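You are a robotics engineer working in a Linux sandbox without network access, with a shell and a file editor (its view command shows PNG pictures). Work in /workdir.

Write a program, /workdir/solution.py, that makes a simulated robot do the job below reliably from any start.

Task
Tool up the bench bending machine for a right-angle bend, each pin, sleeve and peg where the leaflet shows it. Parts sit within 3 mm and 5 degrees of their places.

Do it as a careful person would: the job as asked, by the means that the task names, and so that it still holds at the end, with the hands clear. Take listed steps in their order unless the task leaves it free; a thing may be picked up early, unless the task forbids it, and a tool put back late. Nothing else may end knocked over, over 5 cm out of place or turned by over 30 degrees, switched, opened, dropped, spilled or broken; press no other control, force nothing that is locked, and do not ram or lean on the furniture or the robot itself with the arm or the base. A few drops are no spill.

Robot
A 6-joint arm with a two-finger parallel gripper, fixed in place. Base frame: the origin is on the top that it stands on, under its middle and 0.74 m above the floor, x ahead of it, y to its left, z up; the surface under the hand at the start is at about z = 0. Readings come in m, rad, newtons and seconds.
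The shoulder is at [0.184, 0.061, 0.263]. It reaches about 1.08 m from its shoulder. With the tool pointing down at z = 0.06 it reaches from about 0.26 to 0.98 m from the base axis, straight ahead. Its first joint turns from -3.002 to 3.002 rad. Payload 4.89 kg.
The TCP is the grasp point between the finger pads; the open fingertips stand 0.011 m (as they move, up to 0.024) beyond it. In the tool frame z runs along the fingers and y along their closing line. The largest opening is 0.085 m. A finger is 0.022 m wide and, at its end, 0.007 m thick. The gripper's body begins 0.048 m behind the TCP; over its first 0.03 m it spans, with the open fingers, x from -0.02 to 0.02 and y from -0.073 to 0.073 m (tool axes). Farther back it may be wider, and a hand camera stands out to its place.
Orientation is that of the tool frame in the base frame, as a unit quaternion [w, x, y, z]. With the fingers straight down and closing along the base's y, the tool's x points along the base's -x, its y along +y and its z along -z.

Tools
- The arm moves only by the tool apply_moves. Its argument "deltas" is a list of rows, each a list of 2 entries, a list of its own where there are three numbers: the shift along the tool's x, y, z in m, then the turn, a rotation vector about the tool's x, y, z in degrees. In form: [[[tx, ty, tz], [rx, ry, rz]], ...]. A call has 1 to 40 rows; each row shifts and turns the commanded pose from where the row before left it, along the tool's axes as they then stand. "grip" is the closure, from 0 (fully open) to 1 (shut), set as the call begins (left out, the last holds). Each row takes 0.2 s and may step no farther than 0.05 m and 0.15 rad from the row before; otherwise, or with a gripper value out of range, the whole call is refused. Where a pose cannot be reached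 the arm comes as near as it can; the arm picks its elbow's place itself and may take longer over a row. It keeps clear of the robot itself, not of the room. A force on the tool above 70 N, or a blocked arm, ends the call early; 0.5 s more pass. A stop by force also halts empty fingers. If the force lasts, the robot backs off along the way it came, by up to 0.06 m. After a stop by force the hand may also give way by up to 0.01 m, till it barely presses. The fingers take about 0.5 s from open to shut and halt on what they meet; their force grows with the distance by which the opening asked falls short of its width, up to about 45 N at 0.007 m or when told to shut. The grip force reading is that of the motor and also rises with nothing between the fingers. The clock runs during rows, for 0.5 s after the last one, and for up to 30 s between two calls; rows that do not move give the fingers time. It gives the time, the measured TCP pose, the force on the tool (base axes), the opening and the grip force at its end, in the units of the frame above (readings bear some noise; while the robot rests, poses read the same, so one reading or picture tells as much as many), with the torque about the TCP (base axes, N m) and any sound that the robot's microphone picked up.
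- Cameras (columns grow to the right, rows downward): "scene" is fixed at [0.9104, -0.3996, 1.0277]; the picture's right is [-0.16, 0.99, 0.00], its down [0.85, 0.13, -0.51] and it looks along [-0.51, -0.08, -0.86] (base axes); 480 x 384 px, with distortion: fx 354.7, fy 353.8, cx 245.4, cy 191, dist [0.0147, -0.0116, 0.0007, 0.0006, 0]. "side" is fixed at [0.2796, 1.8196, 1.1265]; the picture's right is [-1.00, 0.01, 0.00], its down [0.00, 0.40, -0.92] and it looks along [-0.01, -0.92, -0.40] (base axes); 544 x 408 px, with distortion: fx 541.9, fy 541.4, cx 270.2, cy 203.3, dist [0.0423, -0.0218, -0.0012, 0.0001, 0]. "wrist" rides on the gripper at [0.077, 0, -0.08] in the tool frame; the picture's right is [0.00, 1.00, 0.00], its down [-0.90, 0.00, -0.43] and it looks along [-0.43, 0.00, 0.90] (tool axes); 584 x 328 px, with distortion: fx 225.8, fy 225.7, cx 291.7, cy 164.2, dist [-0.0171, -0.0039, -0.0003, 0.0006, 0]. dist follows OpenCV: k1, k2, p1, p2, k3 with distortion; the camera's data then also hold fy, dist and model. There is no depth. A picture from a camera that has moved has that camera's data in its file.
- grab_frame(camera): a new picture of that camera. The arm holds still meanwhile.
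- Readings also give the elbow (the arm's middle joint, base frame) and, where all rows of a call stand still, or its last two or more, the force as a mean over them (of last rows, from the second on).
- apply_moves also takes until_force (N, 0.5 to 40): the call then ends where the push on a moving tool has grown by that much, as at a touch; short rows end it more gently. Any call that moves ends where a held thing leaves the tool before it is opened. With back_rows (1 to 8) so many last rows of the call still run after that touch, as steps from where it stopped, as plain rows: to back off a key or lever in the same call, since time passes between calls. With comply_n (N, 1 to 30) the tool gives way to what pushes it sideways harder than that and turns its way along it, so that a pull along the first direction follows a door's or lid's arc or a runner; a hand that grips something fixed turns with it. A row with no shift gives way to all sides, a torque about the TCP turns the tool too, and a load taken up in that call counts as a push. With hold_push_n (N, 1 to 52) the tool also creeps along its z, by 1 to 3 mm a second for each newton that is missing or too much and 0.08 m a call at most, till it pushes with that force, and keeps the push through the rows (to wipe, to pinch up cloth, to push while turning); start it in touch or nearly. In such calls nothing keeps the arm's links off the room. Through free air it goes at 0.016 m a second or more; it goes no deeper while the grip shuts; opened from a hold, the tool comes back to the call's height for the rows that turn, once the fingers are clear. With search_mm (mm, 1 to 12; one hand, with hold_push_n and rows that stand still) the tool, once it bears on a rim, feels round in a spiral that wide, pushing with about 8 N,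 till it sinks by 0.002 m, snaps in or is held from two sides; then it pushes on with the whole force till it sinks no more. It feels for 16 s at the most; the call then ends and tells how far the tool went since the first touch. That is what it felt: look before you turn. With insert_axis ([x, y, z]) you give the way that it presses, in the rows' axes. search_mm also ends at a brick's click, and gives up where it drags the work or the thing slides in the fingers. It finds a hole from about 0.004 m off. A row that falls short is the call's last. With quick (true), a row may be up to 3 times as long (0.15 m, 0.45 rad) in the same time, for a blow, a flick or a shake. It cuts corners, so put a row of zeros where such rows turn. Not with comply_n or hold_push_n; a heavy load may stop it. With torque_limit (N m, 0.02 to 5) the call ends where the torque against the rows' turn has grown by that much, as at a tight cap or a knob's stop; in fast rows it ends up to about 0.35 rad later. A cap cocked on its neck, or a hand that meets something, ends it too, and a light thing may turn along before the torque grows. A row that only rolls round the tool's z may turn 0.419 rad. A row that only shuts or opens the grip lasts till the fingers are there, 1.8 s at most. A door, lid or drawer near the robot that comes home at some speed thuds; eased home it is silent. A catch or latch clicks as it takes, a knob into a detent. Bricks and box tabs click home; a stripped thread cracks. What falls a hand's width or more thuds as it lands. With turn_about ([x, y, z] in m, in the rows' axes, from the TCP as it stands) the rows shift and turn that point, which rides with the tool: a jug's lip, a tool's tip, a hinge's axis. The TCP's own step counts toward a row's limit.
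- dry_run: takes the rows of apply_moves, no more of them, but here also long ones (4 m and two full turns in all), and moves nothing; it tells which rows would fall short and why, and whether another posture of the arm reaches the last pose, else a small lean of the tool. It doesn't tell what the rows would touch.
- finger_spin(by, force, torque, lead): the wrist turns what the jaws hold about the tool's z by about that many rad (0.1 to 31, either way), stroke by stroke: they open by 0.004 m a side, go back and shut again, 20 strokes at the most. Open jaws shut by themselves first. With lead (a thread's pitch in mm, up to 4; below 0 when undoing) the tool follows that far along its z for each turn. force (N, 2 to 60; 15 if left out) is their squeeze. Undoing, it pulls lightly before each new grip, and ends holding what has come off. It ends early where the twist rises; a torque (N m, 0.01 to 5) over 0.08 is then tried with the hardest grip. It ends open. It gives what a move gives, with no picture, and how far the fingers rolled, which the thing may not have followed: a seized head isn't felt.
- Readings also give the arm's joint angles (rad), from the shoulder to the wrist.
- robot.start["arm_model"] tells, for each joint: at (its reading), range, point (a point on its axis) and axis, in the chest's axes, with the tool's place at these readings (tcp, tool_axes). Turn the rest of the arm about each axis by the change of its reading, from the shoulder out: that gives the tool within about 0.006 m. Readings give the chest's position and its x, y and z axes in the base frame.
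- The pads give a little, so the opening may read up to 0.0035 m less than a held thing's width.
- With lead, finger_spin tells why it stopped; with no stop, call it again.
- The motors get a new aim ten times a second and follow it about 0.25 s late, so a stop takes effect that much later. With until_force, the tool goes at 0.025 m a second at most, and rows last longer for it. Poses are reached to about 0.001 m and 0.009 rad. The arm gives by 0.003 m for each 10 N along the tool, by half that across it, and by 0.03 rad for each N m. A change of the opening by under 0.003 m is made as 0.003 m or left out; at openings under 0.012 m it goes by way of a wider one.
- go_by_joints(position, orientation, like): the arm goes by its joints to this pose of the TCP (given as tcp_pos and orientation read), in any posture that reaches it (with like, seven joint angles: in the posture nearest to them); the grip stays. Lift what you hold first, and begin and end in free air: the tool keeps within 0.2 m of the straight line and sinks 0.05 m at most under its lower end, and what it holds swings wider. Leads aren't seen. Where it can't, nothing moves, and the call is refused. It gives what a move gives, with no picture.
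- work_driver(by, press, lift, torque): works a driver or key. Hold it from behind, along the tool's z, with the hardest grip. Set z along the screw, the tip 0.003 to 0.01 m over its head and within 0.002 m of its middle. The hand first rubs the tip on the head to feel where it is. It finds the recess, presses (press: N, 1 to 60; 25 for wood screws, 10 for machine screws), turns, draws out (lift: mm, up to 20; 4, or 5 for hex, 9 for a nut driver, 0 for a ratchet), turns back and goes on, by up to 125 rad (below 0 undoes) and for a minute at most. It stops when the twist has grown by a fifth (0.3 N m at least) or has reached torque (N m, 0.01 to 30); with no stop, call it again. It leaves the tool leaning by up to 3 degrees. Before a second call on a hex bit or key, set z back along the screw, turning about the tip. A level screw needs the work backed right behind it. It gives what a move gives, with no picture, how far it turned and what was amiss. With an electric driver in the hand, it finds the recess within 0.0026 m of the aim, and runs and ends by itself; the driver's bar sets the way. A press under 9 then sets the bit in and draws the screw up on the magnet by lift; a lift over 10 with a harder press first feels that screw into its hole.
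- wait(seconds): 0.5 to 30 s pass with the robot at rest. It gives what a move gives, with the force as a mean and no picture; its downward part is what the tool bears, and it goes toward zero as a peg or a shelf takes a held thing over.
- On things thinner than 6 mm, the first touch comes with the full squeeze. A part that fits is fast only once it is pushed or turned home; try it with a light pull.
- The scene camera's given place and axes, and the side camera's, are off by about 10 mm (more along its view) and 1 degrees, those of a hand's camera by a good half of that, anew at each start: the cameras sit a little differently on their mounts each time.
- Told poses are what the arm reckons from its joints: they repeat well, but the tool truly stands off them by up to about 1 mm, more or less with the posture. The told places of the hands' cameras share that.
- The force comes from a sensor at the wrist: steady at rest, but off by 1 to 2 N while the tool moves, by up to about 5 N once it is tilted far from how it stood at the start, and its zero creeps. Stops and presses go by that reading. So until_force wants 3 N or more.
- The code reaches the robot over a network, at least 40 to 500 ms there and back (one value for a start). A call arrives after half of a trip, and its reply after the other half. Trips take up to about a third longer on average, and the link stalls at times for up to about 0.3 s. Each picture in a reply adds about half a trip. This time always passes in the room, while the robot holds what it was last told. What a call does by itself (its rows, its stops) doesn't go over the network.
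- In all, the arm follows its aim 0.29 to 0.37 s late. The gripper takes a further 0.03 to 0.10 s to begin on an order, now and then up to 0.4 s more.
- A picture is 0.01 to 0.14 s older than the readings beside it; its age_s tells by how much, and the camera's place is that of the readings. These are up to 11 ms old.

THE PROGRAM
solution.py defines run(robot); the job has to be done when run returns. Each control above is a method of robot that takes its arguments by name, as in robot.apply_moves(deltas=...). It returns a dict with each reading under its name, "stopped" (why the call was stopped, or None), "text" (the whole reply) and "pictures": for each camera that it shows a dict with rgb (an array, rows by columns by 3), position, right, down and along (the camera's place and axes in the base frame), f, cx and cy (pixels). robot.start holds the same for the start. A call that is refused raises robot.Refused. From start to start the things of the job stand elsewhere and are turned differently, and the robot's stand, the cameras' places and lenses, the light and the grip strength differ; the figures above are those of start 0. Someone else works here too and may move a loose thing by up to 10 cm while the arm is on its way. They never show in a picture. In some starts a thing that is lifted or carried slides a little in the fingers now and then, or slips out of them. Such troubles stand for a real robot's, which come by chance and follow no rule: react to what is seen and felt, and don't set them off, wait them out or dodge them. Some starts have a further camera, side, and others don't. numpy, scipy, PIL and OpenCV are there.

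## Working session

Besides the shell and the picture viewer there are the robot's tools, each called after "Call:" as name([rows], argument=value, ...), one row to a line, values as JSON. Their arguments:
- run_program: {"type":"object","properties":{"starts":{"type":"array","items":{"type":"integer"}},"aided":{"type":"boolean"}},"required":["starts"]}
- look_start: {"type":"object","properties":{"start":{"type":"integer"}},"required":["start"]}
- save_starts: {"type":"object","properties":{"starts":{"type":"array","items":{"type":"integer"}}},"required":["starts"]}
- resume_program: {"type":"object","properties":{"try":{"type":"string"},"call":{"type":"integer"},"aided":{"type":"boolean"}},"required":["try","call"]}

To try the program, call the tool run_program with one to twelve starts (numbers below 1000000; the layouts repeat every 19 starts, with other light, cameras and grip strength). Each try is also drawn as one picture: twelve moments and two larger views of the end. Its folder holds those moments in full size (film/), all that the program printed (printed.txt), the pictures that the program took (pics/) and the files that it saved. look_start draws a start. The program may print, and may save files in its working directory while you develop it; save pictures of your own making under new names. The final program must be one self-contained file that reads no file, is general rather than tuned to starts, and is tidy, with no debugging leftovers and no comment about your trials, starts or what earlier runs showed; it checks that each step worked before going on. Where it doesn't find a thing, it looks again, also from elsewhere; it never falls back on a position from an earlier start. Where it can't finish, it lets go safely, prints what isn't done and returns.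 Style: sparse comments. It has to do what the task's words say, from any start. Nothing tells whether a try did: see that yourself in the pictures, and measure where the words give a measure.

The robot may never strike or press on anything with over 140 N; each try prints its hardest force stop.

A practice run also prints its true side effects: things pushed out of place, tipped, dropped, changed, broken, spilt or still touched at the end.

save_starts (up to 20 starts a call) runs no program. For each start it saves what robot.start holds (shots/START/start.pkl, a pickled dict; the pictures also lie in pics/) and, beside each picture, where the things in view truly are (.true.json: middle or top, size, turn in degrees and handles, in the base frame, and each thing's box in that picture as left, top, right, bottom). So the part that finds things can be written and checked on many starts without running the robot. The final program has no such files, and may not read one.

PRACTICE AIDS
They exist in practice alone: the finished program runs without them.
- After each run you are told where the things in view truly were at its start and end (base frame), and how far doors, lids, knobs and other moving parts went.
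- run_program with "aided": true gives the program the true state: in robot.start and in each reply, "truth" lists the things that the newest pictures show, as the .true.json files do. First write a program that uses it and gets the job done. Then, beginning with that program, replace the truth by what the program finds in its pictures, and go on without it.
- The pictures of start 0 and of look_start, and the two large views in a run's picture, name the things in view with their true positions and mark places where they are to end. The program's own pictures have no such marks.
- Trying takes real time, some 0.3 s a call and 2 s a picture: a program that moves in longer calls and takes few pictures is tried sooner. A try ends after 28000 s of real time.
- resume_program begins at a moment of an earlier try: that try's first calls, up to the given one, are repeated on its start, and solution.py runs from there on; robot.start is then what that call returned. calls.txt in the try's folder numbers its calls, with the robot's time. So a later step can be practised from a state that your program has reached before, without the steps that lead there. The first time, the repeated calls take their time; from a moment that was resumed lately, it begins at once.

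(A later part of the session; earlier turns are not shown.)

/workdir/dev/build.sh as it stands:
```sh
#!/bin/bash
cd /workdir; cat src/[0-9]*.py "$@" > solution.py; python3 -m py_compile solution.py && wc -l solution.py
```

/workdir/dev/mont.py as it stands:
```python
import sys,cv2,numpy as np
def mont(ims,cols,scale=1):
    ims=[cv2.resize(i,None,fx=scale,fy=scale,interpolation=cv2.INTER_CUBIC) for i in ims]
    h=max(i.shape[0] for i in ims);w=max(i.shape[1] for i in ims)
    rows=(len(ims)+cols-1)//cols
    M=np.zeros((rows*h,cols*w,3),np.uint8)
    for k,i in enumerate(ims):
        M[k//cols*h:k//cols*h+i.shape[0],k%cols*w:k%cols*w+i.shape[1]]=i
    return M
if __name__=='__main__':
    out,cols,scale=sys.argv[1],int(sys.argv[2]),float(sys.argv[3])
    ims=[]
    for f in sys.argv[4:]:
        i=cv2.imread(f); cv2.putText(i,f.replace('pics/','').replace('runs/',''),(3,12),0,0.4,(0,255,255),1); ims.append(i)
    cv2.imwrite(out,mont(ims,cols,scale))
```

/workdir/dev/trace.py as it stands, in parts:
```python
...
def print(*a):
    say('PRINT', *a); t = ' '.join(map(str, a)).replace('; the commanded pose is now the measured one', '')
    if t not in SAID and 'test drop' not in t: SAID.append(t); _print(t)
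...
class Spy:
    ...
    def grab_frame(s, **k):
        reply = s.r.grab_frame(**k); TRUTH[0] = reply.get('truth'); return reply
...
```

Call:
run_program(starts=[81001,81002,81003,81004,81005,81006,81007,81008,81009,81010,81011,81012])

```text
start 81001: the program ran to its end; ended at 633 s after 234 calls; force stops 0; side effects: none; picture: runs/039_start81001/film.png
truly, at the start (base frame, m): hardened pin middle [0.522, -0.615, 0.039], turned 104.0 degrees; large former middle [0.009, -0.285, 0.015], turned -67.0 degrees; hardened pin middle [0.406, -0.697, 0.043], turned 131.0 degrees; bright roller middle [0.197, -0.271, 0.015], turned -96.0 degrees; hardened pin middle [0.503, -0.682, 0.039], turned -118.0 degrees; stop sleeve middle [0.001, -0.394, 0.019], turned -143.0 degrees; angle peg middle [0.306, -0.685, 0.024], turned -180.0 degrees; pin holder middle [0.402, -0.735, 0.014], turned 131.0 degrees
truly, at the end (base frame, m): hardened pin middle [0.191, -0.428, 0.081], turned 94.0 degrees; large former middle [0.191, -0.509, 0.087], turned 10.0 degrees; hardened pin middle [0.329, -0.566, 0.081], turned 129.0 degrees; bright roller middle [0.191, -0.428, 0.087], turned -95.0 degrees; hardened pin middle [0.191, -0.509, 0.081], turned -140.0 degrees; stop sleeve middle [0.329, -0.566, 0.091], turned -28.0 degrees; angle peg middle [0.11, -0.59, 0.074], turned -114.0 degrees; pin holder middle [0.402, -0.736, 0.014], turned 131.0 degrees

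start 81002: the program ran to its end; ended at 437 s after 214 calls; force stops 0; side effects: none; picture: runs/039_start81002/film.png
truly, at the start (base frame, m): hardened pin middle [0.478, -0.712, 0.039], turned 42.0 degrees; large former middle [-0.132, -0.297, 0.015], turned -39.0 degrees; hardened pin middle [0.464, -0.596, 0.039], turned -103.0 degrees; bright roller middle [0.106, -0.234, 0.015], turned -132.0 degrees; hardened pin middle [0.471, -0.643, 0.039], turned 142.0 degrees; stop sleeve middle [-0.08, -0.371, 0.019], turned 89.0 degrees; angle peg middle [0.393, -0.53, 0.024], turned -25.0 degrees; leaflet middle [-0.256, -0.43, 0.133], turned 132.0 degrees
truly, at the end (base frame, m): hardened pin middle [0.148, -0.528, 0.081], turned 20.0 degrees; large former middle [0.147, -0.528, 0.087], turned 35.0 degrees; hardened pin middle [0.16, -0.446, 0.081], turned -136.0 degrees; bright roller middle [0.159, -0.446, 0.087], turned -107.0 degrees; hardened pin middle [0.276, -0.605, 0.081], turned 124.0 degrees; stop sleeve middle [0.276, -0.605, 0.091], turned 146.0 degrees; angle peg middle [0.056, -0.596, 0.074], turned -55.0 degrees; pin holder middle [0.373, -0.74, 0.014], turned 127.0 degrees

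start 81003: the program ran to its end; ended at 437 s after 185 calls; force stops 0; side effects: none; picture: runs/039_start81003/film.png
truly, at the start (base frame, m): hardened pin middle [0.496, -0.531, 0.039], turned -68.0 degrees; large former middle [-0.072, -0.34, 0.015], turned 10.0 degrees; hardened pin middle [0.422, -0.424, 0.039], turned 159.0 degrees; bright roller middle [0.229, -0.346, 0.015], turned -112.0 degrees; hardened pin middle [0.403, -0.776, 0.039], turned -126.0 degrees; stop sleeve middle [-0.146, -0.264, 0.019], turned 145.0 degrees; angle peg middle [0.238, -0.748, 0.03], turned 140.0 degrees
truly, at the end (base frame, m): hardened pin middle [0.235, -0.572, 0.081], turned -91.0 degrees; large former middle [0.1, -0.507, 0.087], turned 55.0 degrees; hardened pin middle [0.1, -0.507, 0.081], turned 126.0 degrees; bright roller middle [0.105, -0.425, 0.087], turned -135.0 degrees; hardened pin middle [0.106, -0.425, 0.081], turned -145.0 degrees; stop sleeve middle [0.235, -0.572, 0.091], turned -147.0 degrees; angle peg middle [0.015, -0.583, 0.074], turned -1.0 degrees; leaflet middle [-0.278, -0.423, 0.133], turned 120.0 degrees

start 81004: the program ran to its end; ended at 454 s after 222 calls; force stops 0; side effects: none; picture: runs/039_start81004/film.png
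truly, at the start (base frame, m): hardened pin middle [0.417, -0.656, 0.039], turned 60.0 degrees; large former middle [-0.148, -0.3, 0.015], turned 64.0 degrees; hardened pin middle [0.442, -0.603, 0.039], turned 14.0 degrees; bright roller middle [0.238, -0.457, 0.015], turned 31.0 degrees; hardened pin middle [0.208, -0.91, 0.039], turned -102.0 degrees; stop sleeve middle [-0.04, -0.393, 0.019], turned -10.0 degrees; angle peg middle [0.171, -0.871, 0.024], turned 163.0 degrees
truly, at the end (base frame, m): hardened pin middle [0.081, -0.614, 0.081], turned 32.0 degrees; large former middle [0.081, -0.614, 0.087], turned 137.0 degrees; hardened pin middle [0.096, -0.533, 0.081], turned -16.0 degrees; bright roller middle [0.096, -0.533, 0.087], turned 9.0 degrees; hardened pin middle [0.207, -0.694, 0.081], turned -99.0 degrees; stop sleeve middle [0.207, -0.694, 0.091], turned 47.0 degrees; angle peg middle [-0.013, -0.679, 0.074], turned 144.0 degrees; pin holder middle [0.3, -0.833, 0.014], turned 125.0 degrees
The bright roller on the front right pin: the fingers missed

start 81005: the program ran to its end; ended at 437 s after 197 calls; force stops 0; side effects: none; picture: runs/039_start81005/film.png
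truly, at the start (base frame, m): hardened pin middle [0.539, -0.465, 0.039], turned -113.0 degrees; large former middle [0.097, -0.29, 0.015], turned 150.0 degrees; hardened pin middle [0.562, -0.604, 0.043], turned 146.0 degrees; bright roller middle [-0.023, -0.24, 0.015], turned 74.0 degrees; hardened pin middle [0.665, -0.739, 0.039], turned 112.0 degrees; stop sleeve middle [0.006, -0.44, 0.019], turned -20.0 degrees; angle peg middle [0.465, -0.762, 0.024], turned -164.0 degrees; leaflet middle [-0.156, -0.562, 0.133], turned 145.0 degrees
truly, at the end (base frame, m): hardened pin middle [0.267, -0.438, 0.081], turned -142.0 degrees; large former middle [0.283, -0.519, 0.087], turned -160.0 degrees; hardened pin middle [0.43, -0.547, 0.081], turned 142.0 degrees; bright roller middle [0.267, -0.438, 0.087], turned 155.0 degrees; hardened pin middle [0.283, -0.518, 0.081], turned 85.0 degrees; stop sleeve middle [0.431, -0.546, 0.091], turned 41.0 degrees; angle peg middle [0.22, -0.614, 0.074], turned 177.0 degrees

start 81006: the program ran to its end; ended at 376 s after 193 calls; force stops 0; side effects: none; picture: runs/039_start81006/film.png
truly, at the start (base frame, m): hardened pin middle [0.583, -0.701, 0.039], turned 40.0 degrees; large former middle [-0.009, -0.323, 0.015], turned -123.0 degrees; hardened pin middle [0.48, -0.46, 0.039], turned 18.0 degrees; bright roller middle [0.282, -0.262, 0.015], turned -152.0 degrees; hardened pin middle [0.435, -0.758, 0.039], turned 110.0 degrees; stop sleeve middle [-0.129, -0.381, 0.019], turned -10.0 degrees; angle peg middle [0.501, -0.558, 0.024], turned 56.0 degrees; pin holder middle [0.454, -0.657, 0.014], turned 141.0 degrees
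truly, at the end (base frame, m): hardened pin middle [0.183, -0.506, 0.081], turned 12.0 degrees; large former middle [0.183, -0.506, 0.087], turned -77.0 degrees; hardened pin middle [0.175, -0.425, 0.081], turned -17.0 degrees; bright roller middle [0.175, -0.424, 0.087], turned -166.0 degrees; hardened pin middle [0.326, -0.548, 0.081], turned 107.0 degrees; stop sleeve middle [0.327, -0.549, 0.091], turned 45.0 degrees; angle peg middle [0.111, -0.594, 0.074], turned 21.0 degrees; pin holder middle [0.454, -0.657, 0.014], turned 141.0 degrees

start 81007: the program ran to its end; ended at 498 s after 220 calls; force stops 0; side effects: none; picture: runs/039_start81007/film.png
truly, at the start (base frame, m): hardened pin middle [0.664, 0.126, 0.039], turned 35.0 degrees; large former middle [0.49, 0.107, 0.015], turned -164.0 degrees; hardened pin middle [0.668, 0.05, 0.01], turned 5.0 degrees; bright roller middle [0.243, -0.199, 0.015], turned 118.0 degrees; hardened pin middle [0.738, -0.191, 0.039], turned 49.0 degrees; stop sleeve middle [0.11, -0.23, 0.019], turned -59.0 degrees; angle peg middle [0.708, -0.093, 0.024], turned 82.0 degrees
truly, at the end (base frame, m): hardened pin middle [0.412, -0.079, 0.081], turned 2.0 degrees; large former middle [0.477, -0.129, 0.087], turned 161.0 degrees; hardened pin middle [0.606, -0.053, 0.081], turned -21.0 degrees; bright roller middle [0.411, -0.079, 0.087], turned 164.0 degrees; hardened pin middle [0.477, -0.129, 0.081], turned 39.0 degrees; stop sleeve middle [0.606, -0.053, 0.091], turned -39.0 degrees; angle peg middle [0.492, -0.242, 0.074], turned -132.0 degrees

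start 81008: the program ran to its end; ended at 440 s after 217 calls; force stops 0; side effects: none; picture: runs/039_start81008/film.png
truly, at the start (base frame, m): hardened pin middle [0.506, -0.512, 0.039], turned -132.0 degrees; large former middle [0.067, -0.323, 0.015], turned -18.0 degrees; hardened pin middle [0.457, -0.629, 0.043], turned 154.0 degrees; bright roller middle [0.408, -0.307, 0.015], turned 158.0 degrees; hardened pin middle [0.574, -0.623, 0.039], turned -45.0 degrees; stop sleeve middle [-0.063, -0.344, 0.019], turned 139.0 degrees; angle peg middle [0.403, -0.7, 0.03], turned 49.0 degrees
truly, at the end (base frame, m): hardened pin middle [0.386, -0.549, 0.081], turned -144.0 degrees; large former middle [0.243, -0.506, 0.087], turned 28.0 degrees; hardened pin middle [0.236, -0.424, 0.081], turned 141.0 degrees; bright roller middle [0.236, -0.424, 0.087], turned 136.0 degrees; hardened pin middle [0.243, -0.505, 0.081], turned -65.0 degrees; stop sleeve middle [0.386, -0.55, 0.091], turned -148.0 degrees; angle peg middle [0.17, -0.593, 0.074], turned 33.0 degrees; pin holder middle [0.468, -0.665, 0.014], turned 154.0 degrees
The large former on the centre pin: the fingers missed

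start 81009: the program ran to its end; ended at 870 s after 410 calls; force stops 0; side effects: none; picture: runs/039_start81009/film.png
truly, at the start (base frame, m): hardened pin middle [0.146, 0.76, 0.039], turned 148.0 degrees; large former middle [0.275, 0.134, 0.015], turned -14.0 degrees; hardened pin middle [0.171, 0.601, 0.039], turned 74.0 degrees; bright roller middle [0.279, -0.008, 0.015], turned -109.0 degrees; hardened pin middle [0.312, 0.719, 0.039], turned 17.0 degrees; stop sleeve middle [0.22, 0.068, 0.019], turned -178.0 degrees; angle peg middle [0.419, 0.628, 0.011], turned -171.0 degrees
truly, at the end (base frame, m): hardened pin middle [0.315, 0.366, 0.081], turned 117.0 degrees; large former middle [0.316, 0.366, 0.087], turned 45.0 degrees; hardened pin middle [0.284, 0.513, 0.081], turned 64.0 degrees; bright roller middle [0.247, 0.32, 0.087], turned 105.0 degrees; hardened pin middle [0.247, 0.32, 0.081], turned -6.0 degrees; stop sleeve middle [0.284, 0.512, 0.091], turned -85.0 degrees; angle peg middle [0.427, 0.346, 0.074], turned 59.0 degrees; pin holder middle [0.424, 0.706, 0.014], turned -83.0 degrees
The bright roller on the front right pin: it slipped out of the fingers
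The bright roller on the front right pin: it slipped out of the fingers
The large former on the centre pin: it slipped out of the fingers
The angle peg in the 90 degree hole: it slipped out of the fingers
The angle peg in the 90 degree hole: stopped on the way: stopped in row 15: the held thing left the tool; the commanded pose is now the measured one

start 81010: the program ran to its end; ended at 431 s after 182 calls; force stops 0; side effects: none; picture: runs/039_start81010/film.png
truly, at the start (base frame, m): hardened pin middle [0.458, -0.622, 0.039], turned -123.0 degrees; large former middle [0.178, -0.267, 0.015], turned 160.0 degrees; hardened pin middle [0.404, -0.509, 0.039], turned 87.0 degrees; bright roller middle [0.048, -0.309, 0.015], turned 62.0 degrees; hardened pin middle [0.48, -0.687, 0.039], turned -2.0 degrees; stop sleeve middle [-0.087, -0.412, 0.019], turned -32.0 degrees; angle peg middle [0.275, -0.788, 0.03], turned 147.0 degrees
truly, at the end (base frame, m): hardened pin middle [0.179, -0.455, 0.081], turned -141.0 degrees; large former middle [0.17, -0.537, 0.087], turned 153.0 degrees; hardened pin middle [0.17, -0.537, 0.081], turned 64.0 degrees; bright roller middle [0.18, -0.456, 0.087], turned 105.0 degrees; hardened pin middle [0.3, -0.61, 0.081], turned -15.0 degrees; stop sleeve middle [0.3, -0.611, 0.091], turned 35.0 degrees; angle peg middle [0.08, -0.608, 0.074], turned 127.0 degrees; pin holder middle [0.312, -0.779, 0.014], turned 147.0 degrees

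start 81011: the program ran to its end; ended at 384 s after 183 calls; force stops 0; side effects: none; picture: runs/039_start81011/film.png
truly, at the start (base frame, m): hardened pin middle [0.56, -0.483, 0.039], turned 139.0 degrees; large former middle [0.299, -0.221, 0.015], turned 138.0 degrees; hardened pin middle [0.511, -0.431, 0.039], turned -144.0 degrees; bright roller middle [-0.161, -0.327, 0.015], turned -143.0 degrees; hardened pin middle [0.458, -0.712, 0.043], turned 165.0 degrees; stop sleeve middle [-0.034, -0.36, 0.019], turned -165.0 degrees; angle peg middle [0.324, -0.65, 0.024], turned 165.0 degrees; leaflet middle [-0.253, -0.454, 0.133], turned 145.0 degrees
truly, at the end (base frame, m): hardened pin middle [0.17, -0.385, 0.081], turned 99.0 degrees; large former middle [0.183, -0.466, 0.087], turned 114.0 degrees; hardened pin middle [0.183, -0.465, 0.081], turned 176.0 degrees; bright roller middle [0.169, -0.385, 0.087], turned -92.0 degrees; hardened pin middle [0.329, -0.499, 0.081], turned 155.0 degrees; stop sleeve middle [0.329, -0.5, 0.091], turned -105.0 degrees; angle peg middle [0.116, -0.558, 0.074], turned 148.0 degrees

start 81012: the program ran to its end; ended at 477 s after 198 calls; force stops 0; side effects: none; picture: runs/039_start81012/film.png
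truly, at the start (base frame, m): hardened pin middle [0.607, -0.507, 0.039], turned -99.0 degrees; large former middle [0.369, -0.159, 0.015], turned 38.0 degrees; hardened pin middle [0.556, -0.314, 0.039], turned -175.0 degrees; bright roller middle [0.036, -0.409, 0.015], turned 50.0 degrees; hardened pin middle [0.61, -0.588, 0.039], turned -141.0 degrees; stop sleeve middle [0.1, -0.269, 0.019], turned 168.0 degrees; angle peg middle [0.524, -0.621, 0.028], turned 100.0 degrees
truly, at the end (base frame, m): hardened pin middle [0.462, -0.492, 0.081], turned -103.0 degrees; large former middle [0.316, -0.459, 0.087], turned 13.0 degrees; hardened pin middle [0.302, -0.379, 0.081], turned 158.0 degrees; bright roller middle [0.302, -0.379, 0.087], turned 96.0 degrees; hardened pin middle [0.316, -0.459, 0.081], turned -161.0 degrees; stop sleeve middle [0.462, -0.492, 0.091], turned -115.0 degrees; angle peg middle [0.251, -0.553, 0.074], turned 80.0 degrees; pin holder middle [0.517, -0.661, 0.014], turned 126.0 degrees
```

Call:
run_program(starts=[81013,81014,81015,81016,81017,81018,81019,81020])

```text
start 81013: the program ran to its end; ended at 412 s after 179 calls; force stops 0; side effects: none; picture: runs/040_start81013/film.png
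truly, at the start (base frame, m): hardened pin middle [0.547, -0.606, 0.043], turned -179.0 degrees; large former middle [0.288, -0.125, 0.015], turned 35.0 degrees; hardened pin middle [0.429, -0.352, 0.039], turned -137.0 degrees; bright roller middle [0.041, -0.247, 0.015], turned 159.0 degrees; hardened pin middle [0.587, -0.674, 0.039], turned 113.0 degrees; stop sleeve middle [-0.027, -0.29, 0.019], turned 150.0 degrees; angle peg middle [0.421, -0.587, 0.024], turned 5.0 degrees; leaflet middle [-0.249, -0.416, 0.133], turned 155.0 degrees
truly, at the end (base frame, m): hardened pin middle [0.233, -0.423, 0.081], turned 161.0 degrees; large former middle [0.233, -0.423, 0.087], turned 15.0 degrees; hardened pin middle [0.38, -0.449, 0.081], turned -147.0 degrees; bright roller middle [0.215, -0.343, 0.087], turned -127.0 degrees; hardened pin middle [0.215, -0.343, 0.081], turned 88.0 degrees; stop sleeve middle [0.38, -0.45, 0.091], turned -135.0 degrees; angle peg middle [0.171, -0.52, 0.074], turned -15.0 degrees

start 81014: the program ran to its end; ended at 406 s after 207 calls; force stops 0; side effects: none; picture: runs/040_start81014/film.png
truly, at the start (base frame, m): hardened pin middle [0.508, -0.51, 0.039], turned 111.0 degrees; large former middle [0.027, -0.28, 0.015], turned -169.0 degrees; hardened pin middle [0.449, -0.483, 0.039], turned -73.0 degrees; bright roller middle [-0.119, -0.41, 0.015], turned 124.0 degrees; hardened pin middle [0.484, -0.766, 0.043], turned 142.0 degrees; stop sleeve middle [-0.016, -0.393, 0.019], turned -155.0 degrees; angle peg middle [0.4, -0.707, 0.011], turned -123.0 degrees
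truly, at the end (base frame, m): hardened pin middle [0.186, -0.446, 0.081], turned 76.0 degrees; large former middle [0.194, -0.528, 0.087], turned -118.0 degrees; hardened pin middle [0.194, -0.528, 0.081], turned -100.0 degrees; bright roller middle [0.186, -0.447, 0.087], turned 156.0 degrees; hardened pin middle [0.337, -0.572, 0.081], turned 131.0 degrees; stop sleeve middle [0.337, -0.572, 0.091], turned -96.0 degrees; angle peg middle [0.122, -0.616, 0.074], turned -51.0 degrees; pin holder middle [0.481, -0.728, 0.014], turned 142.0 degrees

start 81015: the program ran to its end; ended at 423 s after 216 calls; force stops 0; side effects: none; picture: runs/040_start81015/film.png
truly, at the start (base frame, m): hardened pin middle [0.58, -0.593, 0.039], turned -81.0 degrees; large former middle [0.161, -0.271, 0.015], turned 158.0 degrees; hardened pin middle [0.398, -0.475, 0.039], turned 52.0 degrees; bright roller middle [-0.067, -0.289, 0.015], turned -55.0 degrees; hardened pin middle [0.501, -0.497, 0.039], turned -24.0 degrees; stop sleeve middle [0.024, -0.353, 0.019], turned 93.0 degrees; angle peg middle [0.367, -0.766, 0.011], turned -94.0 degrees
truly, at the end (base frame, m): hardened pin middle [0.186, -0.457, 0.081], turned -111.0 degrees; large former middle [0.188, -0.539, 0.087], turned -155.0 degrees; hardened pin middle [0.328, -0.593, 0.081], turned 42.0 degrees; bright roller middle [0.186, -0.457, 0.087], turned -17.0 degrees; hardened pin middle [0.188, -0.539, 0.081], turned -62.0 degrees; stop sleeve middle [0.328, -0.593, 0.091], turned 159.0 degrees; angle peg middle [0.109, -0.622, 0.074], turned -14.0 degrees; pin holder middle [0.449, -0.764, 0.014], turned 166.0 degrees

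start 81016: the program ran to its end; ended at 613 s after 268 calls; force stops 0; side effects: none; picture: runs/040_start81016/film.png
truly, at the start (base frame, m): hardened pin middle [0.601, -0.397, 0.039], turned -174.0 degrees; large former middle [0.373, -0.248, 0.015], turned 109.0 degrees; hardened pin middle [0.569, -0.461, 0.039], turned -77.0 degrees; bright roller middle [0.223, -0.156, 0.015], turned -180.0 degrees; hardened pin middle [0.547, -0.718, 0.039], turned -24.0 degrees; stop sleeve middle [0.023, -0.245, 0.019], turned -180.0 degrees; angle peg middle [0.46, -0.579, 0.024], turned 99.0 degrees; pin holder middle [0.532, -0.55, 0.014], turned 142.0 degrees
truly, at the end (base frame, m): hardened pin middle [0.403, -0.443, 0.081], turned 129.0 degrees; large former middle [0.259, -0.404, 0.087], turned 87.0 degrees; hardened pin middle [0.249, -0.323, 0.081], turned -100.0 degrees; bright roller middle [0.249, -0.322, 0.087], turned 165.0 degrees; hardened pin middle [0.259, -0.404, 0.081], turned -39.0 degrees; stop sleeve middle [0.402, -0.443, 0.091], turned -125.0 degrees; angle peg middle [0.188, -0.494, 0.074], turned 75.0 degrees; pin holder middle [0.533, -0.552, 0.014], turned 140.0 degrees
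The pin front right in the turntable: stopped on the way: stopped in row 5: the held thing left the tool; the commanded pose is now the measured one
The pin in the left rail: stopped on the way: stopped in row 9: the held thing left the tool; the commanded pose is now the measured one

start 81017: the program ran to its end; ended at 442 s after 224 calls; force stops 0; side effects: none; picture: runs/040_start81017/film.png
truly, at the start (base frame, m): hardened pin middle [0.415, -0.727, 0.039], turned 97.0 degrees; large former middle [-0.018, -0.334, 0.015], turned -59.0 degrees; hardened pin middle [0.323, -0.75, 0.039], turned 150.0 degrees; bright roller middle [0.316, -0.536, 0.015], turned 34.0 degrees; hardened pin middle [0.495, -0.844, 0.039], turned -157.0 degrees; stop sleeve middle [-0.155, -0.424, 0.019], turned 118.0 degrees; angle peg middle [0.251, -0.833, 0.024], turned 131.0 degrees
truly, at the end (base frame, m): hardened pin middle [0.137, -0.536, 0.081], turned 78.0 degrees; large former middle [0.131, -0.619, 0.087], turned -15.0 degrees; hardened pin middle [0.266, -0.684, 0.081], turned 148.0 degrees; bright roller middle [0.137, -0.536, 0.087], turned 15.0 degrees; hardened pin middle [0.132, -0.619, 0.081], turned 173.0 degrees; stop sleeve middle [0.265, -0.683, 0.091], turned 167.0 degrees; angle peg middle [0.045, -0.694, 0.074], turned 111.0 degrees; pin holder middle [0.374, -0.812, 0.014], turned 131.0 degrees
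The large former on the centre pin: the fingers missed

start 81018: the program ran to its end; ended at 459 s after 188 calls; force stops 0; side effects: none; picture: runs/040_start81018/film.png
truly, at the start (base frame, m): hardened pin middle [0.737, -0.611, 0.039], turned 162.0 degrees; large former middle [-0.031, -0.365, 0.015], turned 155.0 degrees; hardened pin middle [0.576, -0.491, 0.039], turned 1.0 degrees; bright roller middle [0.406, -0.279, 0.015], turned -57.0 degrees; hardened pin middle [0.533, -0.712, 0.043], turned 147.0 degrees; stop sleeve middle [0.109, -0.424, 0.019], turned -55.0 degrees; angle peg middle [0.49, -0.684, 0.03], turned 147.0 degrees; pin holder middle [0.527, -0.675, 0.014], turned 147.0 degrees
truly, at the end (base frame, m): hardened pin middle [0.309, -0.514, 0.081], turned 127.0 degrees; large former middle [0.309, -0.514, 0.087], turned -147.0 degrees; hardened pin middle [0.457, -0.533, 0.081], turned -7.0 degrees; bright roller middle [0.288, -0.434, 0.087], turned -79.0 degrees; hardened pin middle [0.288, -0.434, 0.081], turned 133.0 degrees; stop sleeve middle [0.457, -0.533, 0.091], turned -15.0 degrees; angle peg middle [0.252, -0.612, 0.074], turned 130.0 degrees; pin holder middle [0.527, -0.675, 0.014], turned 147.0 degrees

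start 81019: the program ran to its end; ended at 1640 s after 585 calls; force stops 0; side effects: bb pin2 on the floor; picture: runs/040_start81019/film.png
truly, at the start (base frame, m): hardened pin middle [0.541, -0.649, 0.039], turned -84.0 degrees; large former middle [0.284, -0.38, 0.015], turned 37.0 degrees; hardened pin middle [0.452, -0.516, 0.039], turned 7.0 degrees; bright roller middle [-0.021, -0.369, 0.015], turned -135.0 degrees; hardened pin middle [0.31, -0.726, 0.039], turned -103.0 degrees; stop sleeve middle [-0.078, -0.327, 0.019], turned -48.0 degrees; angle peg middle [0.391, -0.724, 0.03], turned 134.0 degrees; pin holder middle [0.429, -0.723, 0.014], turned 134.0 degrees
truly, at the end (base frame, m): hardened pin middle [0.176, -0.544, 0.081], turned -109.0 degrees; large former middle [0.176, -0.543, 0.087], turned 28.0 degrees; bright roller middle [0.177, -0.462, 0.087], turned -90.0 degrees; hardened pin middle [0.177, -0.462, 0.081], turned -113.0 degrees; stop sleeve middle [-0.078, -0.327, 0.019], turned -48.0 degrees; angle peg middle [0.094, -0.624, 0.074], turned 118.0 degrees
The pin in the centre of the turntable: stopped on the way: stopped in row 5: the held thing left the tool; the commanded pose is now the measured one
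The pin in the left rail: it was not found
The pin in the left rail: it was not found
The pin in the left rail: it was not found
The large former on the centre pin: it slipped out of the fingers
The pin in the left rail: it was not found
The pin in the left rail: it was not found
The pin in the left rail: it was not found
Not done: pin in the left rail
Not done: stop sleeve on the pin in the left rail

start 81020: the program ran to its end; ended at 504 s after 217 calls; force stops 0; side effects: none; picture: runs/040_start81020/film.png
truly, at the start (base frame, m): hardened pin middle [0.522, -0.615, 0.039], turned 104.0 degrees; large former middle [0.009, -0.285, 0.015], turned -67.0 degrees; hardened pin middle [0.406, -0.697, 0.043], turned 131.0 degrees; bright roller middle [0.197, -0.271, 0.015], turned -96.0 degrees; hardened pin middle [0.503, -0.682, 0.039], turned -118.0 degrees; stop sleeve middle [0.001, -0.394, 0.019], turned -143.0 degrees; angle peg middle [0.306, -0.685, 0.024], turned -180.0 degrees
truly, at the end (base frame, m): hardened pin middle [0.192, -0.427, 0.081], turned 75.0 degrees; large former middle [0.191, -0.509, 0.087], turned -20.0 degrees; hardened pin middle [0.329, -0.566, 0.081], turned 131.0 degrees; bright roller middle [0.192, -0.427, 0.087], turned -95.0 degrees; hardened pin middle [0.191, -0.509, 0.081], turned -138.0 degrees; stop sleeve middle [0.329, -0.566, 0.091], turned -34.0 degrees; angle peg middle [0.11, -0.59, 0.074], turned -138.0 degrees; pin holder middle [0.402, -0.735, 0.014], turned 131.0 degrees
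```

```bash
cd /workdir && md5sum solution.py tmp/final_v3.py && sed -n 28,75p runs/040_start81019/calls.txt | awk '{printf "%s:%s%s ", $1,$2, ($4=="grab_frame"?"[G]":($4=="go_by_joints"?"[J]":""))}'; echo; ls runs/040_start81019/pics | grep png | head -50 | tr '\n' ' '; ls runs/040_start81019/film; sed -n 125,213p src/20_world.py
```

```text
0f8d4da6eee25b102a9564b161e6a3ad  solution.py
0f8d4da6eee25b102a9564b161e6a3ad  tmp/final_v3.py
28:94.5 29:95.0[G] 30:100.6 31:101.1[G] 32:103.4 33:112.4 34:115.1 35:115.5[G] 36:117.4 37:120.3 38:121.5 39:122.7 40:124.0 41:125.8 42:128.7 43:130.6 44:131.8 45:133.1 46:134.3 47:135.8 48:140.8 49:142.5 50:145.3 51:145.8[G] 52:149.5 53:149.9[G] 54:156.4 55:156.9[G] 56:160.3 57:160.8[G] 58:168.3 59:168.8[G] 60:174.5 61:174.9[G] 62:178.8 63:179.3[G] 64:183.8 65:184.3[G] 66:187.2 67:187.6[G] 68:192.5 69:193.0[G] 70:199.4 71:199.9[G] 72:208.6 73:209.0[G] 74:220.8 75:221.2[G] 
000_scene.png 000_side.png 000_wrist.png 004_wrist.png 006_wrist.png 009_wrist.png 011_wrist.png 014_wrist.png 016_wrist.png 019_wrist.png 021_wrist.png 024_wrist.png 027_wrist.png 029_wrist.png 032_wrist.png 035_wrist.png 037_wrist.png 041_wrist.png 046_wrist.png 066_wrist.png 068_wrist.png 071_wrist.png 073_wrist.png 076_wrist.png 078_wrist.png 081_wrist.png 083_wrist.png 085_wrist.png 088_wrist.png 090_wrist.png 093_wrist.png 096_wrist.png 098_wrist.png 100_wrist.png 103_wrist.png 105_wrist.png 107_wrist.png 110_wrist.png 112_wrist.png 114_wrist.png 117_wrist.png 119_wrist.png 121_wrist.png 125_wrist.png 135_wrist.png 142_wrist.png 145_wrist.png 153_wrist.png 161_wrist.png 164_wrist.png 00_0s.png
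01_49s.png
02_120s.png
03_179s.png
04_263s.png
05_380s.png
06_550s.png
07_764s.png
08_1053s.png
09_1239s.png
10_1457s.png
11_1640s.png
    def march(self, origins, rays):
        """How far each ray runs before it meets something."""
        depth, going = np.zeros(len(rays)), np.arange(len(rays))
        origins = np.broadcast_to(origins, rays.shape)
        for _ in range(45):
            gaps = self.gap(origins[going] + rays[going] * depth[going, None]) + 0.0005
            depth[going] += np.clip(gaps * 1.1, -0.01, 0.1)
            going = going[(np.abs(gaps) > 0.0004) & (depth[going] < 0.9)]
        return depth

    def height(self, spots):
        """Height of the top of whatever stands at the spots; the robot's plate only overhangs them."""
        flat = spots.reshape(-1, 3) * [1, 1, 0]
        start = np.where(plate_gap(flat + 0.08 * UP) < 0.005, 0.05, 0.15)
        return (start + 0.0005 - self.march(flat + start[:, None] * UP, 0 * flat - UP)).reshape(spots.shape[:-1])

    def clearance(self, q, opening, held=None, skip=None):
        """For each posture, the hand's clearance; the arm is given more room."""
        q = np.atleast_2d(q)
        out, good = np.full(len(q), -1.0), ~np.isnan(q[:, 0])
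        q = q[good]
        if not len(q):
            return out
        p, axes = forward(q)
        balls = hand_balls(opening)
        count = len(balls)
        if held:
            balls = np.vstack([balls, held.balls()])
        arm, hand = arm_balls(q), np.einsum('nij,kj->nki', axes, balls[:, :3]) + p[:, None]
        hand[:, count:, 2] -= SAG
        knuckle = arm[:, 21] + 0.02 * unit(arm[:, 21] - arm[:, 11])
        gaps = np.min([(self.gap(hand, skip, self.ceiling) - balls[:, 3]).min(1),
                       (self.gap(arm[:, 11:], None, self.ceiling) - ARM_RADII[11:] - 0.01).min(1),
                       self.gap(knuckle, None, self.ceiling) - KNUCKLE], 0)
        own = self_gap(q, arm, hand[:, :count], balls[:count, 3])
        out[good] = np.where(own < 0, np.minimum(gaps, own), gaps)
        return out


def between(a, b, step=0.02):
    """Postures on the straight way from a to b."""
    count = int(np.abs((b - a) * [1, 1, 0.8, 0.5, 0.4, 0.2]).sum() * 0.6 / step) + 2
    return np.linspace(a, b, count)


def find_path(start, goal, free, rng):
    """Postures joined by free straight ways: two random trees, then shortcuts."""
    def clear(a, b):
        return free(between(a, b)).all()

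    if clear(start, goal):
        return [start, goal]
    trees = [[(start, None)], [(goal, None)]]
    low, high = np.minimum(start, goal), np.maximum(start, goal)
    for attempt in range(600):
        spread = min(0.25 + attempt / 150, 1.2)
        aim = np.clip(rng.uniform(low - spread, high + spread), LOW, HIGH)
        ends = []
        for tree in trees[::1 - 2 * (attempt % 2)]:
            nearest = int(np.argmin(norm((np.array([node for node, _ in tree]) - aim) * [1, 1, 1, 0.6, 0.6, 0.3])))
            way = between(tree[nearest][0], aim)
            reached = np.argmin(np.r_[free(way), False])
            whole = reached == len(way)
            if not whole and reached < 4:
                break
            aim = way[-1 if whole else reached - 2]
            tree.append((aim, nearest))
            ends.append(whole)
        if len(ends) == 2 and ends[1]:
            break
    else:
        return None
    halves = []
    for tree in trees:
        half, index = [], len(tree) - 1
        while index is not None:
            node, index = tree[index]
            half.append(node)
        halves.append(half)
    path = halves[0][::-1] + halves[1][1:]
    for _ in range(40):
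        i, j = sorted(rng.choice(len(path) - 1, 2, replace=False)) if len(path) > 2 else (0, 0)
        a, b = (path[k] + rng.choice([0, rng.random(), 1]) * (path[k + 1] - path[k]) for k in (i, j))
        if i < j and clear(a, b):
            path = path[:i + 1] + [a, b] + path[j + 1:]
            path = [node for k, node in enumerate(path) if k == 0 or norm(node - path[k - 1]) > 1e-9]
    return path
```

View /workdir/runs/040_start81019/film.png

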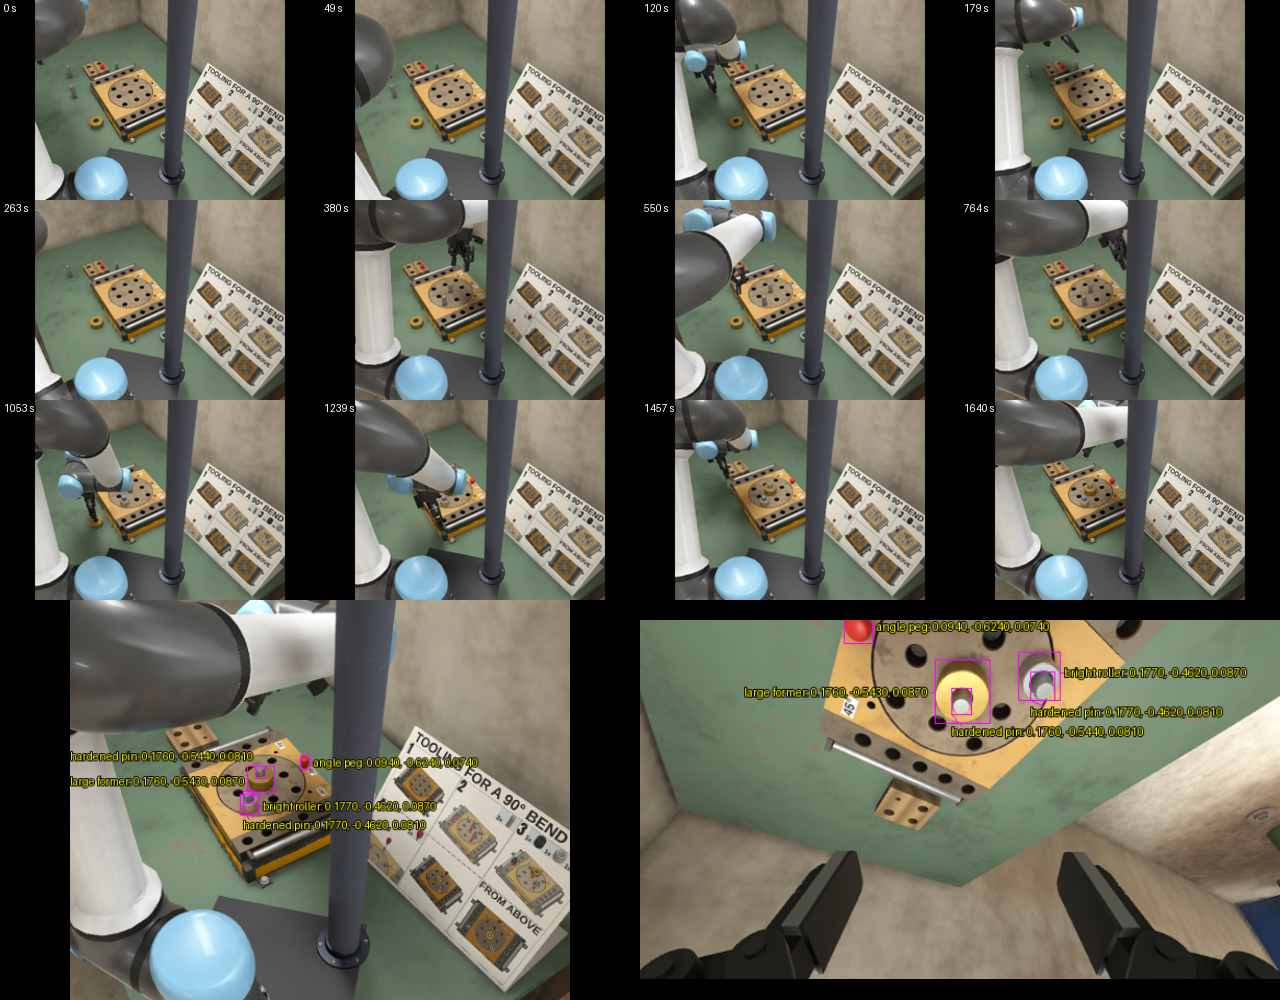

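```bash
cd /workdir && cat > dev/x10.py <<'E'


# ==== development only: watch a dropped part
def run(robot):
    s = robot.start
    print(s['time_s'], s['tcp_pos'], s['text'][-200:])
    last = None
    for k in range(24):
        r = robot.grab_frame(camera=('side', 'scene', 'wrist')[k % 3] if k < 12 else 'side')
        now = [(t['name'][-6:], t['centre'], t.get('tilt')) for t in r['truth'] if t['name'] == 'hardened pin']
        print(r.get('time_s'), k % 3, now)
E
dev/build.sh dev/x10.py
```

```text
1904 solution.py
```

Call:
resume_program(try="040_start81019", call=43, aided=true)

```text
start 81019: the program ran to its end; ended at 147 s after 24 calls; force stops 0; side effects: bb pin2 on the floor; picture: runs/041_start81019/film.png
truly, at the start (base frame, m): hardened pin middle [0.541, -0.649, 0.039], turned -84.0 degrees; large former middle [0.284, -0.38, 0.015], turned 37.0 degrees; hardened pin middle [0.452, -0.516, 0.039], turned 7.0 degrees; bright roller middle [-0.021, -0.369, 0.015], turned -135.0 degrees; hardened pin middle [0.31, -0.726, 0.039], turned -103.0 degrees; stop sleeve middle [-0.078, -0.327, 0.019], turned -48.0 degrees; angle peg middle [0.391, -0.724, 0.03], turned 134.0 degrees; pin holder middle [0.429, -0.723, 0.014], turned 134.0 degrees
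truly, at the end (base frame, m): hardened pin middle [0.541, -0.649, 0.039], turned -84.0 degrees; large former middle [0.284, -0.38, 0.015], turned 37.0 degrees; bright roller middle [-0.021, -0.369, 0.015], turned -135.0 degrees; hardened pin middle [0.31, -0.726, 0.039], turned -103.0 degrees; stop sleeve middle [-0.078, -0.327, 0.019], turned -48.0 degrees; angle peg middle [0.391, -0.724, 0.03], turned 134.0 degrees; pin holder middle [0.429, -0.723, 0.014], turned 134.0 degrees
130.6 [0.4002, -0.5593, 0.1991] 1.047]
chest position: [0.0, -0.0001, 0.2628]
chest axes: [[1.0, 0.0, 0.0], [0.0, 1.0, 0.0], [0.0, 0.0, 1.0]]
stopped in row 5: the held thing left the tool; the commanded pose is now the measured one
None 0 [('ed pin', [0.541, -0.649, 0.039], 0), ('ed pin', [0.544, -0.413, 0.01], 90), ('ed pin', [0.31, -0.726, 0.039], 0)]
None 1 [('ed pin', [0.541, -0.649, 0.039], 0), ('ed pin', [0.655, -0.322, -0.692], 132), ('ed pin', [0.31, -0.726, 0.039], 0)]
None 2 [('ed pin', [0.541, -0.649, 0.039], 0), ('ed pin', [1.071, -0.142, -0.695], 146), ('ed pin', [0.31, -0.726, 0.039], 0)]
None 0 [('ed pin', [0.541, -0.649, 0.039], 0), ('ed pin', [0.31, -0.726, 0.039], 0)]
None 1 [('ed pin', [0.541, -0.649, 0.039], 0), ('ed pin', [0.31, -0.726, 0.039], 0)]
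None 2 [('ed pin', [0.541, -0.649, 0.039], 0), ('ed pin', [0.31, -0.726, 0.039], 0)]
None 0 [('ed pin', [0.541, -0.649, 0.039], 0), ('ed pin', [0.31, -0.726, 0.039], 0)]
None 1 [('ed pin', [0.541, -0.649, 0.039], 0), ('ed pin', [0.31, -0.726, 0.039], 0)]
None 2 [('ed pin', [0.541, -0.649, 0.039], 0), ('ed pin', [0.31, -0.726, 0.039], 0)]
None 0 [('ed pin', [0.541, -0.649, 0.039], 0), ('ed pin', [0.31, -0.726, 0.039], 0)]
None 1 [('ed pin', [0.541, -0.649, 0.039], 0), ('ed pin', [0.31, -0.726, 0.039], 0)]
None 2 [('ed pin', [0.541, -0.649, 0.039], 0), ('ed pin', [0.31, -0.726, 0.039], 0)]
None 0 [('ed pin', [0.541, -0.649, 0.039], 0), ('ed pin', [0.31, -0.726, 0.039], 0)]
None 1 [('ed pin', [0.541, -0.649, 0.039], 0), ('ed pin', [0.31, -0.726, 0.039], 0)]
None 2 [('ed pin', [0.541, -0.649, 0.039], 0), ('ed pin', [0.31, -0.726, 0.039], 0)]
None 0 [('ed pin', [0.541, -0.649, 0.039], 0), ('ed pin', [0.31, -0.726, 0.039], 0)]
None 1 [('ed pin', [0.541, -0.649, 0.039], 0), ('ed pin', [0.31, -0.726, 0.039], 0)]
None 2 [('ed pin', [0.541, -0.649, 0.039], 0), ('ed pin', [0.31, -0.726, 0.039], 0)]
None 0 [('ed pin', [0.541, -0.649, 0.039], 0), ('ed pin', [0.31, -0.726, 0.039], 0)]
None 1 [('ed pin', [0.541, -0.649, 0.039], 0), ('ed pin', [0.31, -0.726, 0.039], 0)]
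None 2 [('ed pin', [0.541, -0.649, 0.039], 0), ('ed pin', [0.31, -0.726, 0.039], 0)]
None 0 [('ed pin', [0.541, -0.649, 0.039], 0), ('ed pin', [0.31, -0.726, 0.039], 0)]
None 1 [('ed pin', [0.541, -0.649, 0.039], 0), ('ed pin', [0.31, -0.726, 0.039], 0)]
None 2 [('ed pin', [0.541, -0.649, 0.039], 0), ('ed pin', [0.31, -0.726, 0.039], 0)]
```

```bash
cd /workdir && dev/build.sh && md5sum solution.py
```

```text
1893 solution.py
0f8d4da6eee25b102a9564b161e6a3ad  solution.py
```

```bash
cd /workdir && cat dev/plans.py; sed -n 1,60p dev/moved.py; sed -n 1,60p dev/lib.py
```

```text
exec(open('dev/lib.py').read())
W=pickle.load(open('tmp/worlds.pkl','rb'))
for s in range(19):
    w=true_world(Frame(*W[s][0]),W[s][1]); out=[]; rng=np.random.default_rng(0)
    for slot in SETUP:
        goal=Part(slot.kind,w.machine.world([*slot.place,slot.height]))
        L=[p for p in w.parts if p.kind is slot.kind and p.centre[2]<.06]
        if not L: out.append('-'); continue
        p=min(L,key=lambda part:-w.gap(part.centre[None]+0.03*UP,part)[0]); o=''
        for it in range(3):
            st=next(plan_steps(w,p,goal,slot.depth,rng),None)
            if not st: o+='STUCK'; break
            o+='%.1f%s>'%(st[1].cost+st[2].cost,'F'*int(st[1].entry[4]<0)); w.parts.remove(p); p=st[0]; w.parts.append(p)
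            if p is goal: break
        out.append(o)
    print(s,' '.join(out),flush=True)
exec(open('/workdir/dev/lib.py').read())
W=pickle.load(open('tmp/worlds.pkl','rb'))
def case(n):
    rng=np.random.default_rng(n)
    while True:
        s=rng.integers(19); w=true_world(Frame(*W[s][0]),W[s][1])
        if not w.leaflet or not w.holder or len(w.parts)!=7: continue
        k=rng.integers(7); slot=SETUP[k]; G=lambda sl: Part(sl.kind,w.machine.world([*sl.place,sl.height]))
        for sl in SETUP[:k+1]:
            old=[p for p in w.parts if p.kind is sl.kind and p.centre[2]<.06][0]; w.parts.remove(old)
            if sl is not slot: w.parts.append(G(sl))
        if w.holder_gap(old.centre*[1,1,0])<=0: continue
        for _ in range(30):
            a=rng.uniform(0,6.28); p=Part(old.kind,old.centre+rng.uniform(.05,.1)*np.array([np.cos(a),np.sin(a),0]),old.axis); b=p.balls()
            if (w.gap(b[:,:3],None,-1)-b[:,3]).min()>.008: w.parts.append(p); return s,w,p,G(slot),slot
if __name__=='__main__':
    from collections import Counter; C=Counter()
    for n in eval(sys.argv[1]):
        s,w,p,goal,slot=case(n); rng=np.random.default_rng(0); res='direct'; p0=fmt(p); c=p.centre
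        for it in range(4):
            st=next(plan_steps(w,p,goal,slot.depth,rng),None)
            if not st:
                res='stuck'
                if it: break
                continue
            if st[0] is goal: break
            res='via'; w.parts.remove(p); p=st[0]; w.parts.append(p)
        C[res]+=1
        if res=='stuck': print(n,s,p0,'plate %.0f'%(1000*box_gap(c[:2],(-0.125,-0.216),(0.151,0.132))),flush=True)
    print(sorted(C.items()))
import glob, sys, pickle, json, time
sys.path.insert(0,'/workdir/dev')
for _f in sorted(glob.glob('/workdir/src/[0-9]*.py')): exec(compile(open(_f).read(),_f,'exec'))
from mont import mont
def save(n, rgb): cv2.imwrite(n, np.ascontiguousarray(rgb[..., ::-1]))
np.set_printoptions(precision=4,suppress=True,linewidth=170)
def load(path):
    d=pickle.load(open(path,'rb')); V=[]
    for r in d['rec']:
        if r['picture']['rgb'].ndim<3: r['picture']['rgb']=cv2.imdecode(r['picture']['rgb'],1)
        v=View(r['picture']); v.mount(d['mount']); v.mask_hand(r['opening']); v.q=r['q']; v.mask_arm(v.q); v.rec=r; V.append(v)
    T={}
    for r in [d]+d['rec']:
        for t in r['truth'] or []: T.setdefault((t['name'],tuple(t['centre'])),t)
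    return V,Frame(*d['machine']),list(T.values()),d
NAMES={'hardened pin':PIN,'stop sleeve':STOP,'bright roller':ROLLER,'large former':FORMER,'angle peg':PEG}
SV=[0,1,2,3,4,5,6,7,8,9,10,11,12,13,14,15,16,17,18,19,25,31]
def lines(im,v,P,col,sc,off=(0,0)):
    P=np.asarray(P); ok=((P-v.p)@v.axes[:,2])>0.03
    if ok.sum()>1: cv2.polylines(im,[np.int32(((v.project(P[ok])-off+.5)*sc-.5)*16)],False,col,1,cv2.LINE_AA,4)
def boxl(im,v,F,lo,hi,col,sc,off=(0,0)):
    P=np.array([[x,y,z] for x in (lo[0],hi[0]) for y in (lo[1],hi[1]) for z in (lo[2],hi[2])])
    for i in range(8):
        for b in (1,2,4):
            if i&b==0: lines(im,v,F.world(np.linspace(P[i],P[i|b],20)),col,sc,off)
def crop(v,P,half,sc):
    c=v.project(P); o=np.clip(np.int32(c-half),0,v.size-2*np.array(half))
    return cv2.resize(v.rgb[o[1]:o[1]+2*half[1],o[0]:o[0]+2*half[0]],None,fx=sc,fy=sc,interpolation=cv2.INTER_CUBIC),o
def true_part(t):
    yaw,tilt=np.radians(t['yaw']),np.radians(t['tilt'])
    ax=UP if t['tilt']<45 else -UP if t['tilt']>135 else np.array([np.sin(yaw),-np.cos(yaw),0])*(-1 if t['centre'][1]>.5 else 1)
    return Part(NAMES[t['name']],t['centre'],ax)
def true_world(M,T):
    w=World(M); w.ceiling=0; seen=[]
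    for t in T:
        if t['name'] in NAMES:
            if all(norm(p.centre-t['centre'])>.005 for p in w.parts): w.parts.append(true_part(t))
        elif t['name']=='pin holder': w.holder=Frame(*t['centre'][:2],np.radians(t['yaw']))
        elif t['name']=='leaflet':
            f=Frame(*t['centre'][:2],np.radians(t['yaw'])); w.leaflet=Frame(*f.world([0,-.0965,0])[:2],f.yaw)
    return w
def draw(im,v,p,col,sc=1,off=(0,0)):
    P,D,seen,_=outline(p.kind,p.centre[None],p.axis[None],v.p,28)
    for a,b in zip(P[0][seen[0]],D[0][seen[0]]): lines(im,v,[a-.001*b,a+.001*b],col,sc,off)
def shots(V,p,n=4,half=32,sc=4,others=()):
    vs=sorted([v for v in V if v.shows(v.project(p.centre)) and (p.centre-v.p)@v.axes[:,2]>0],key=lambda v:norm(v.p-p.centre))[:n]; out=[]
    for v in vs:
        im,o=crop(v,p.centre,(half,half),sc); im=im.copy(); draw(im,v,p,(255,0,255),sc,o)
        for q in others: draw(im,v,q,(0,255,255),sc,o)
        out.append(im)
    return out+[np.zeros((2*half*sc,2*half*sc,3),np.uint8)]*(n-len(out))
def err(p,parts):
    if p is None: return 'none'
    t=min([q for q in parts if q.kind is p.kind],key=lambda q:norm(q.centre-p.centre))
    c=p.axis@t.axis
    return '%.1f/%d'%(norm(t.centre-p.centre)*1000,np.degrees(np.arccos(min(1,abs(c) if p.kind is not PEG or abs(t.axis[2])<.5 else c))))
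KN={k.name:k for k in KINDS}
def world_at(v,M):
    w=World(M); w.ceiling=0; r=v.rec
    w.parts=[Part(KN[n],c,a) for n,c,a in r['parts']]
```

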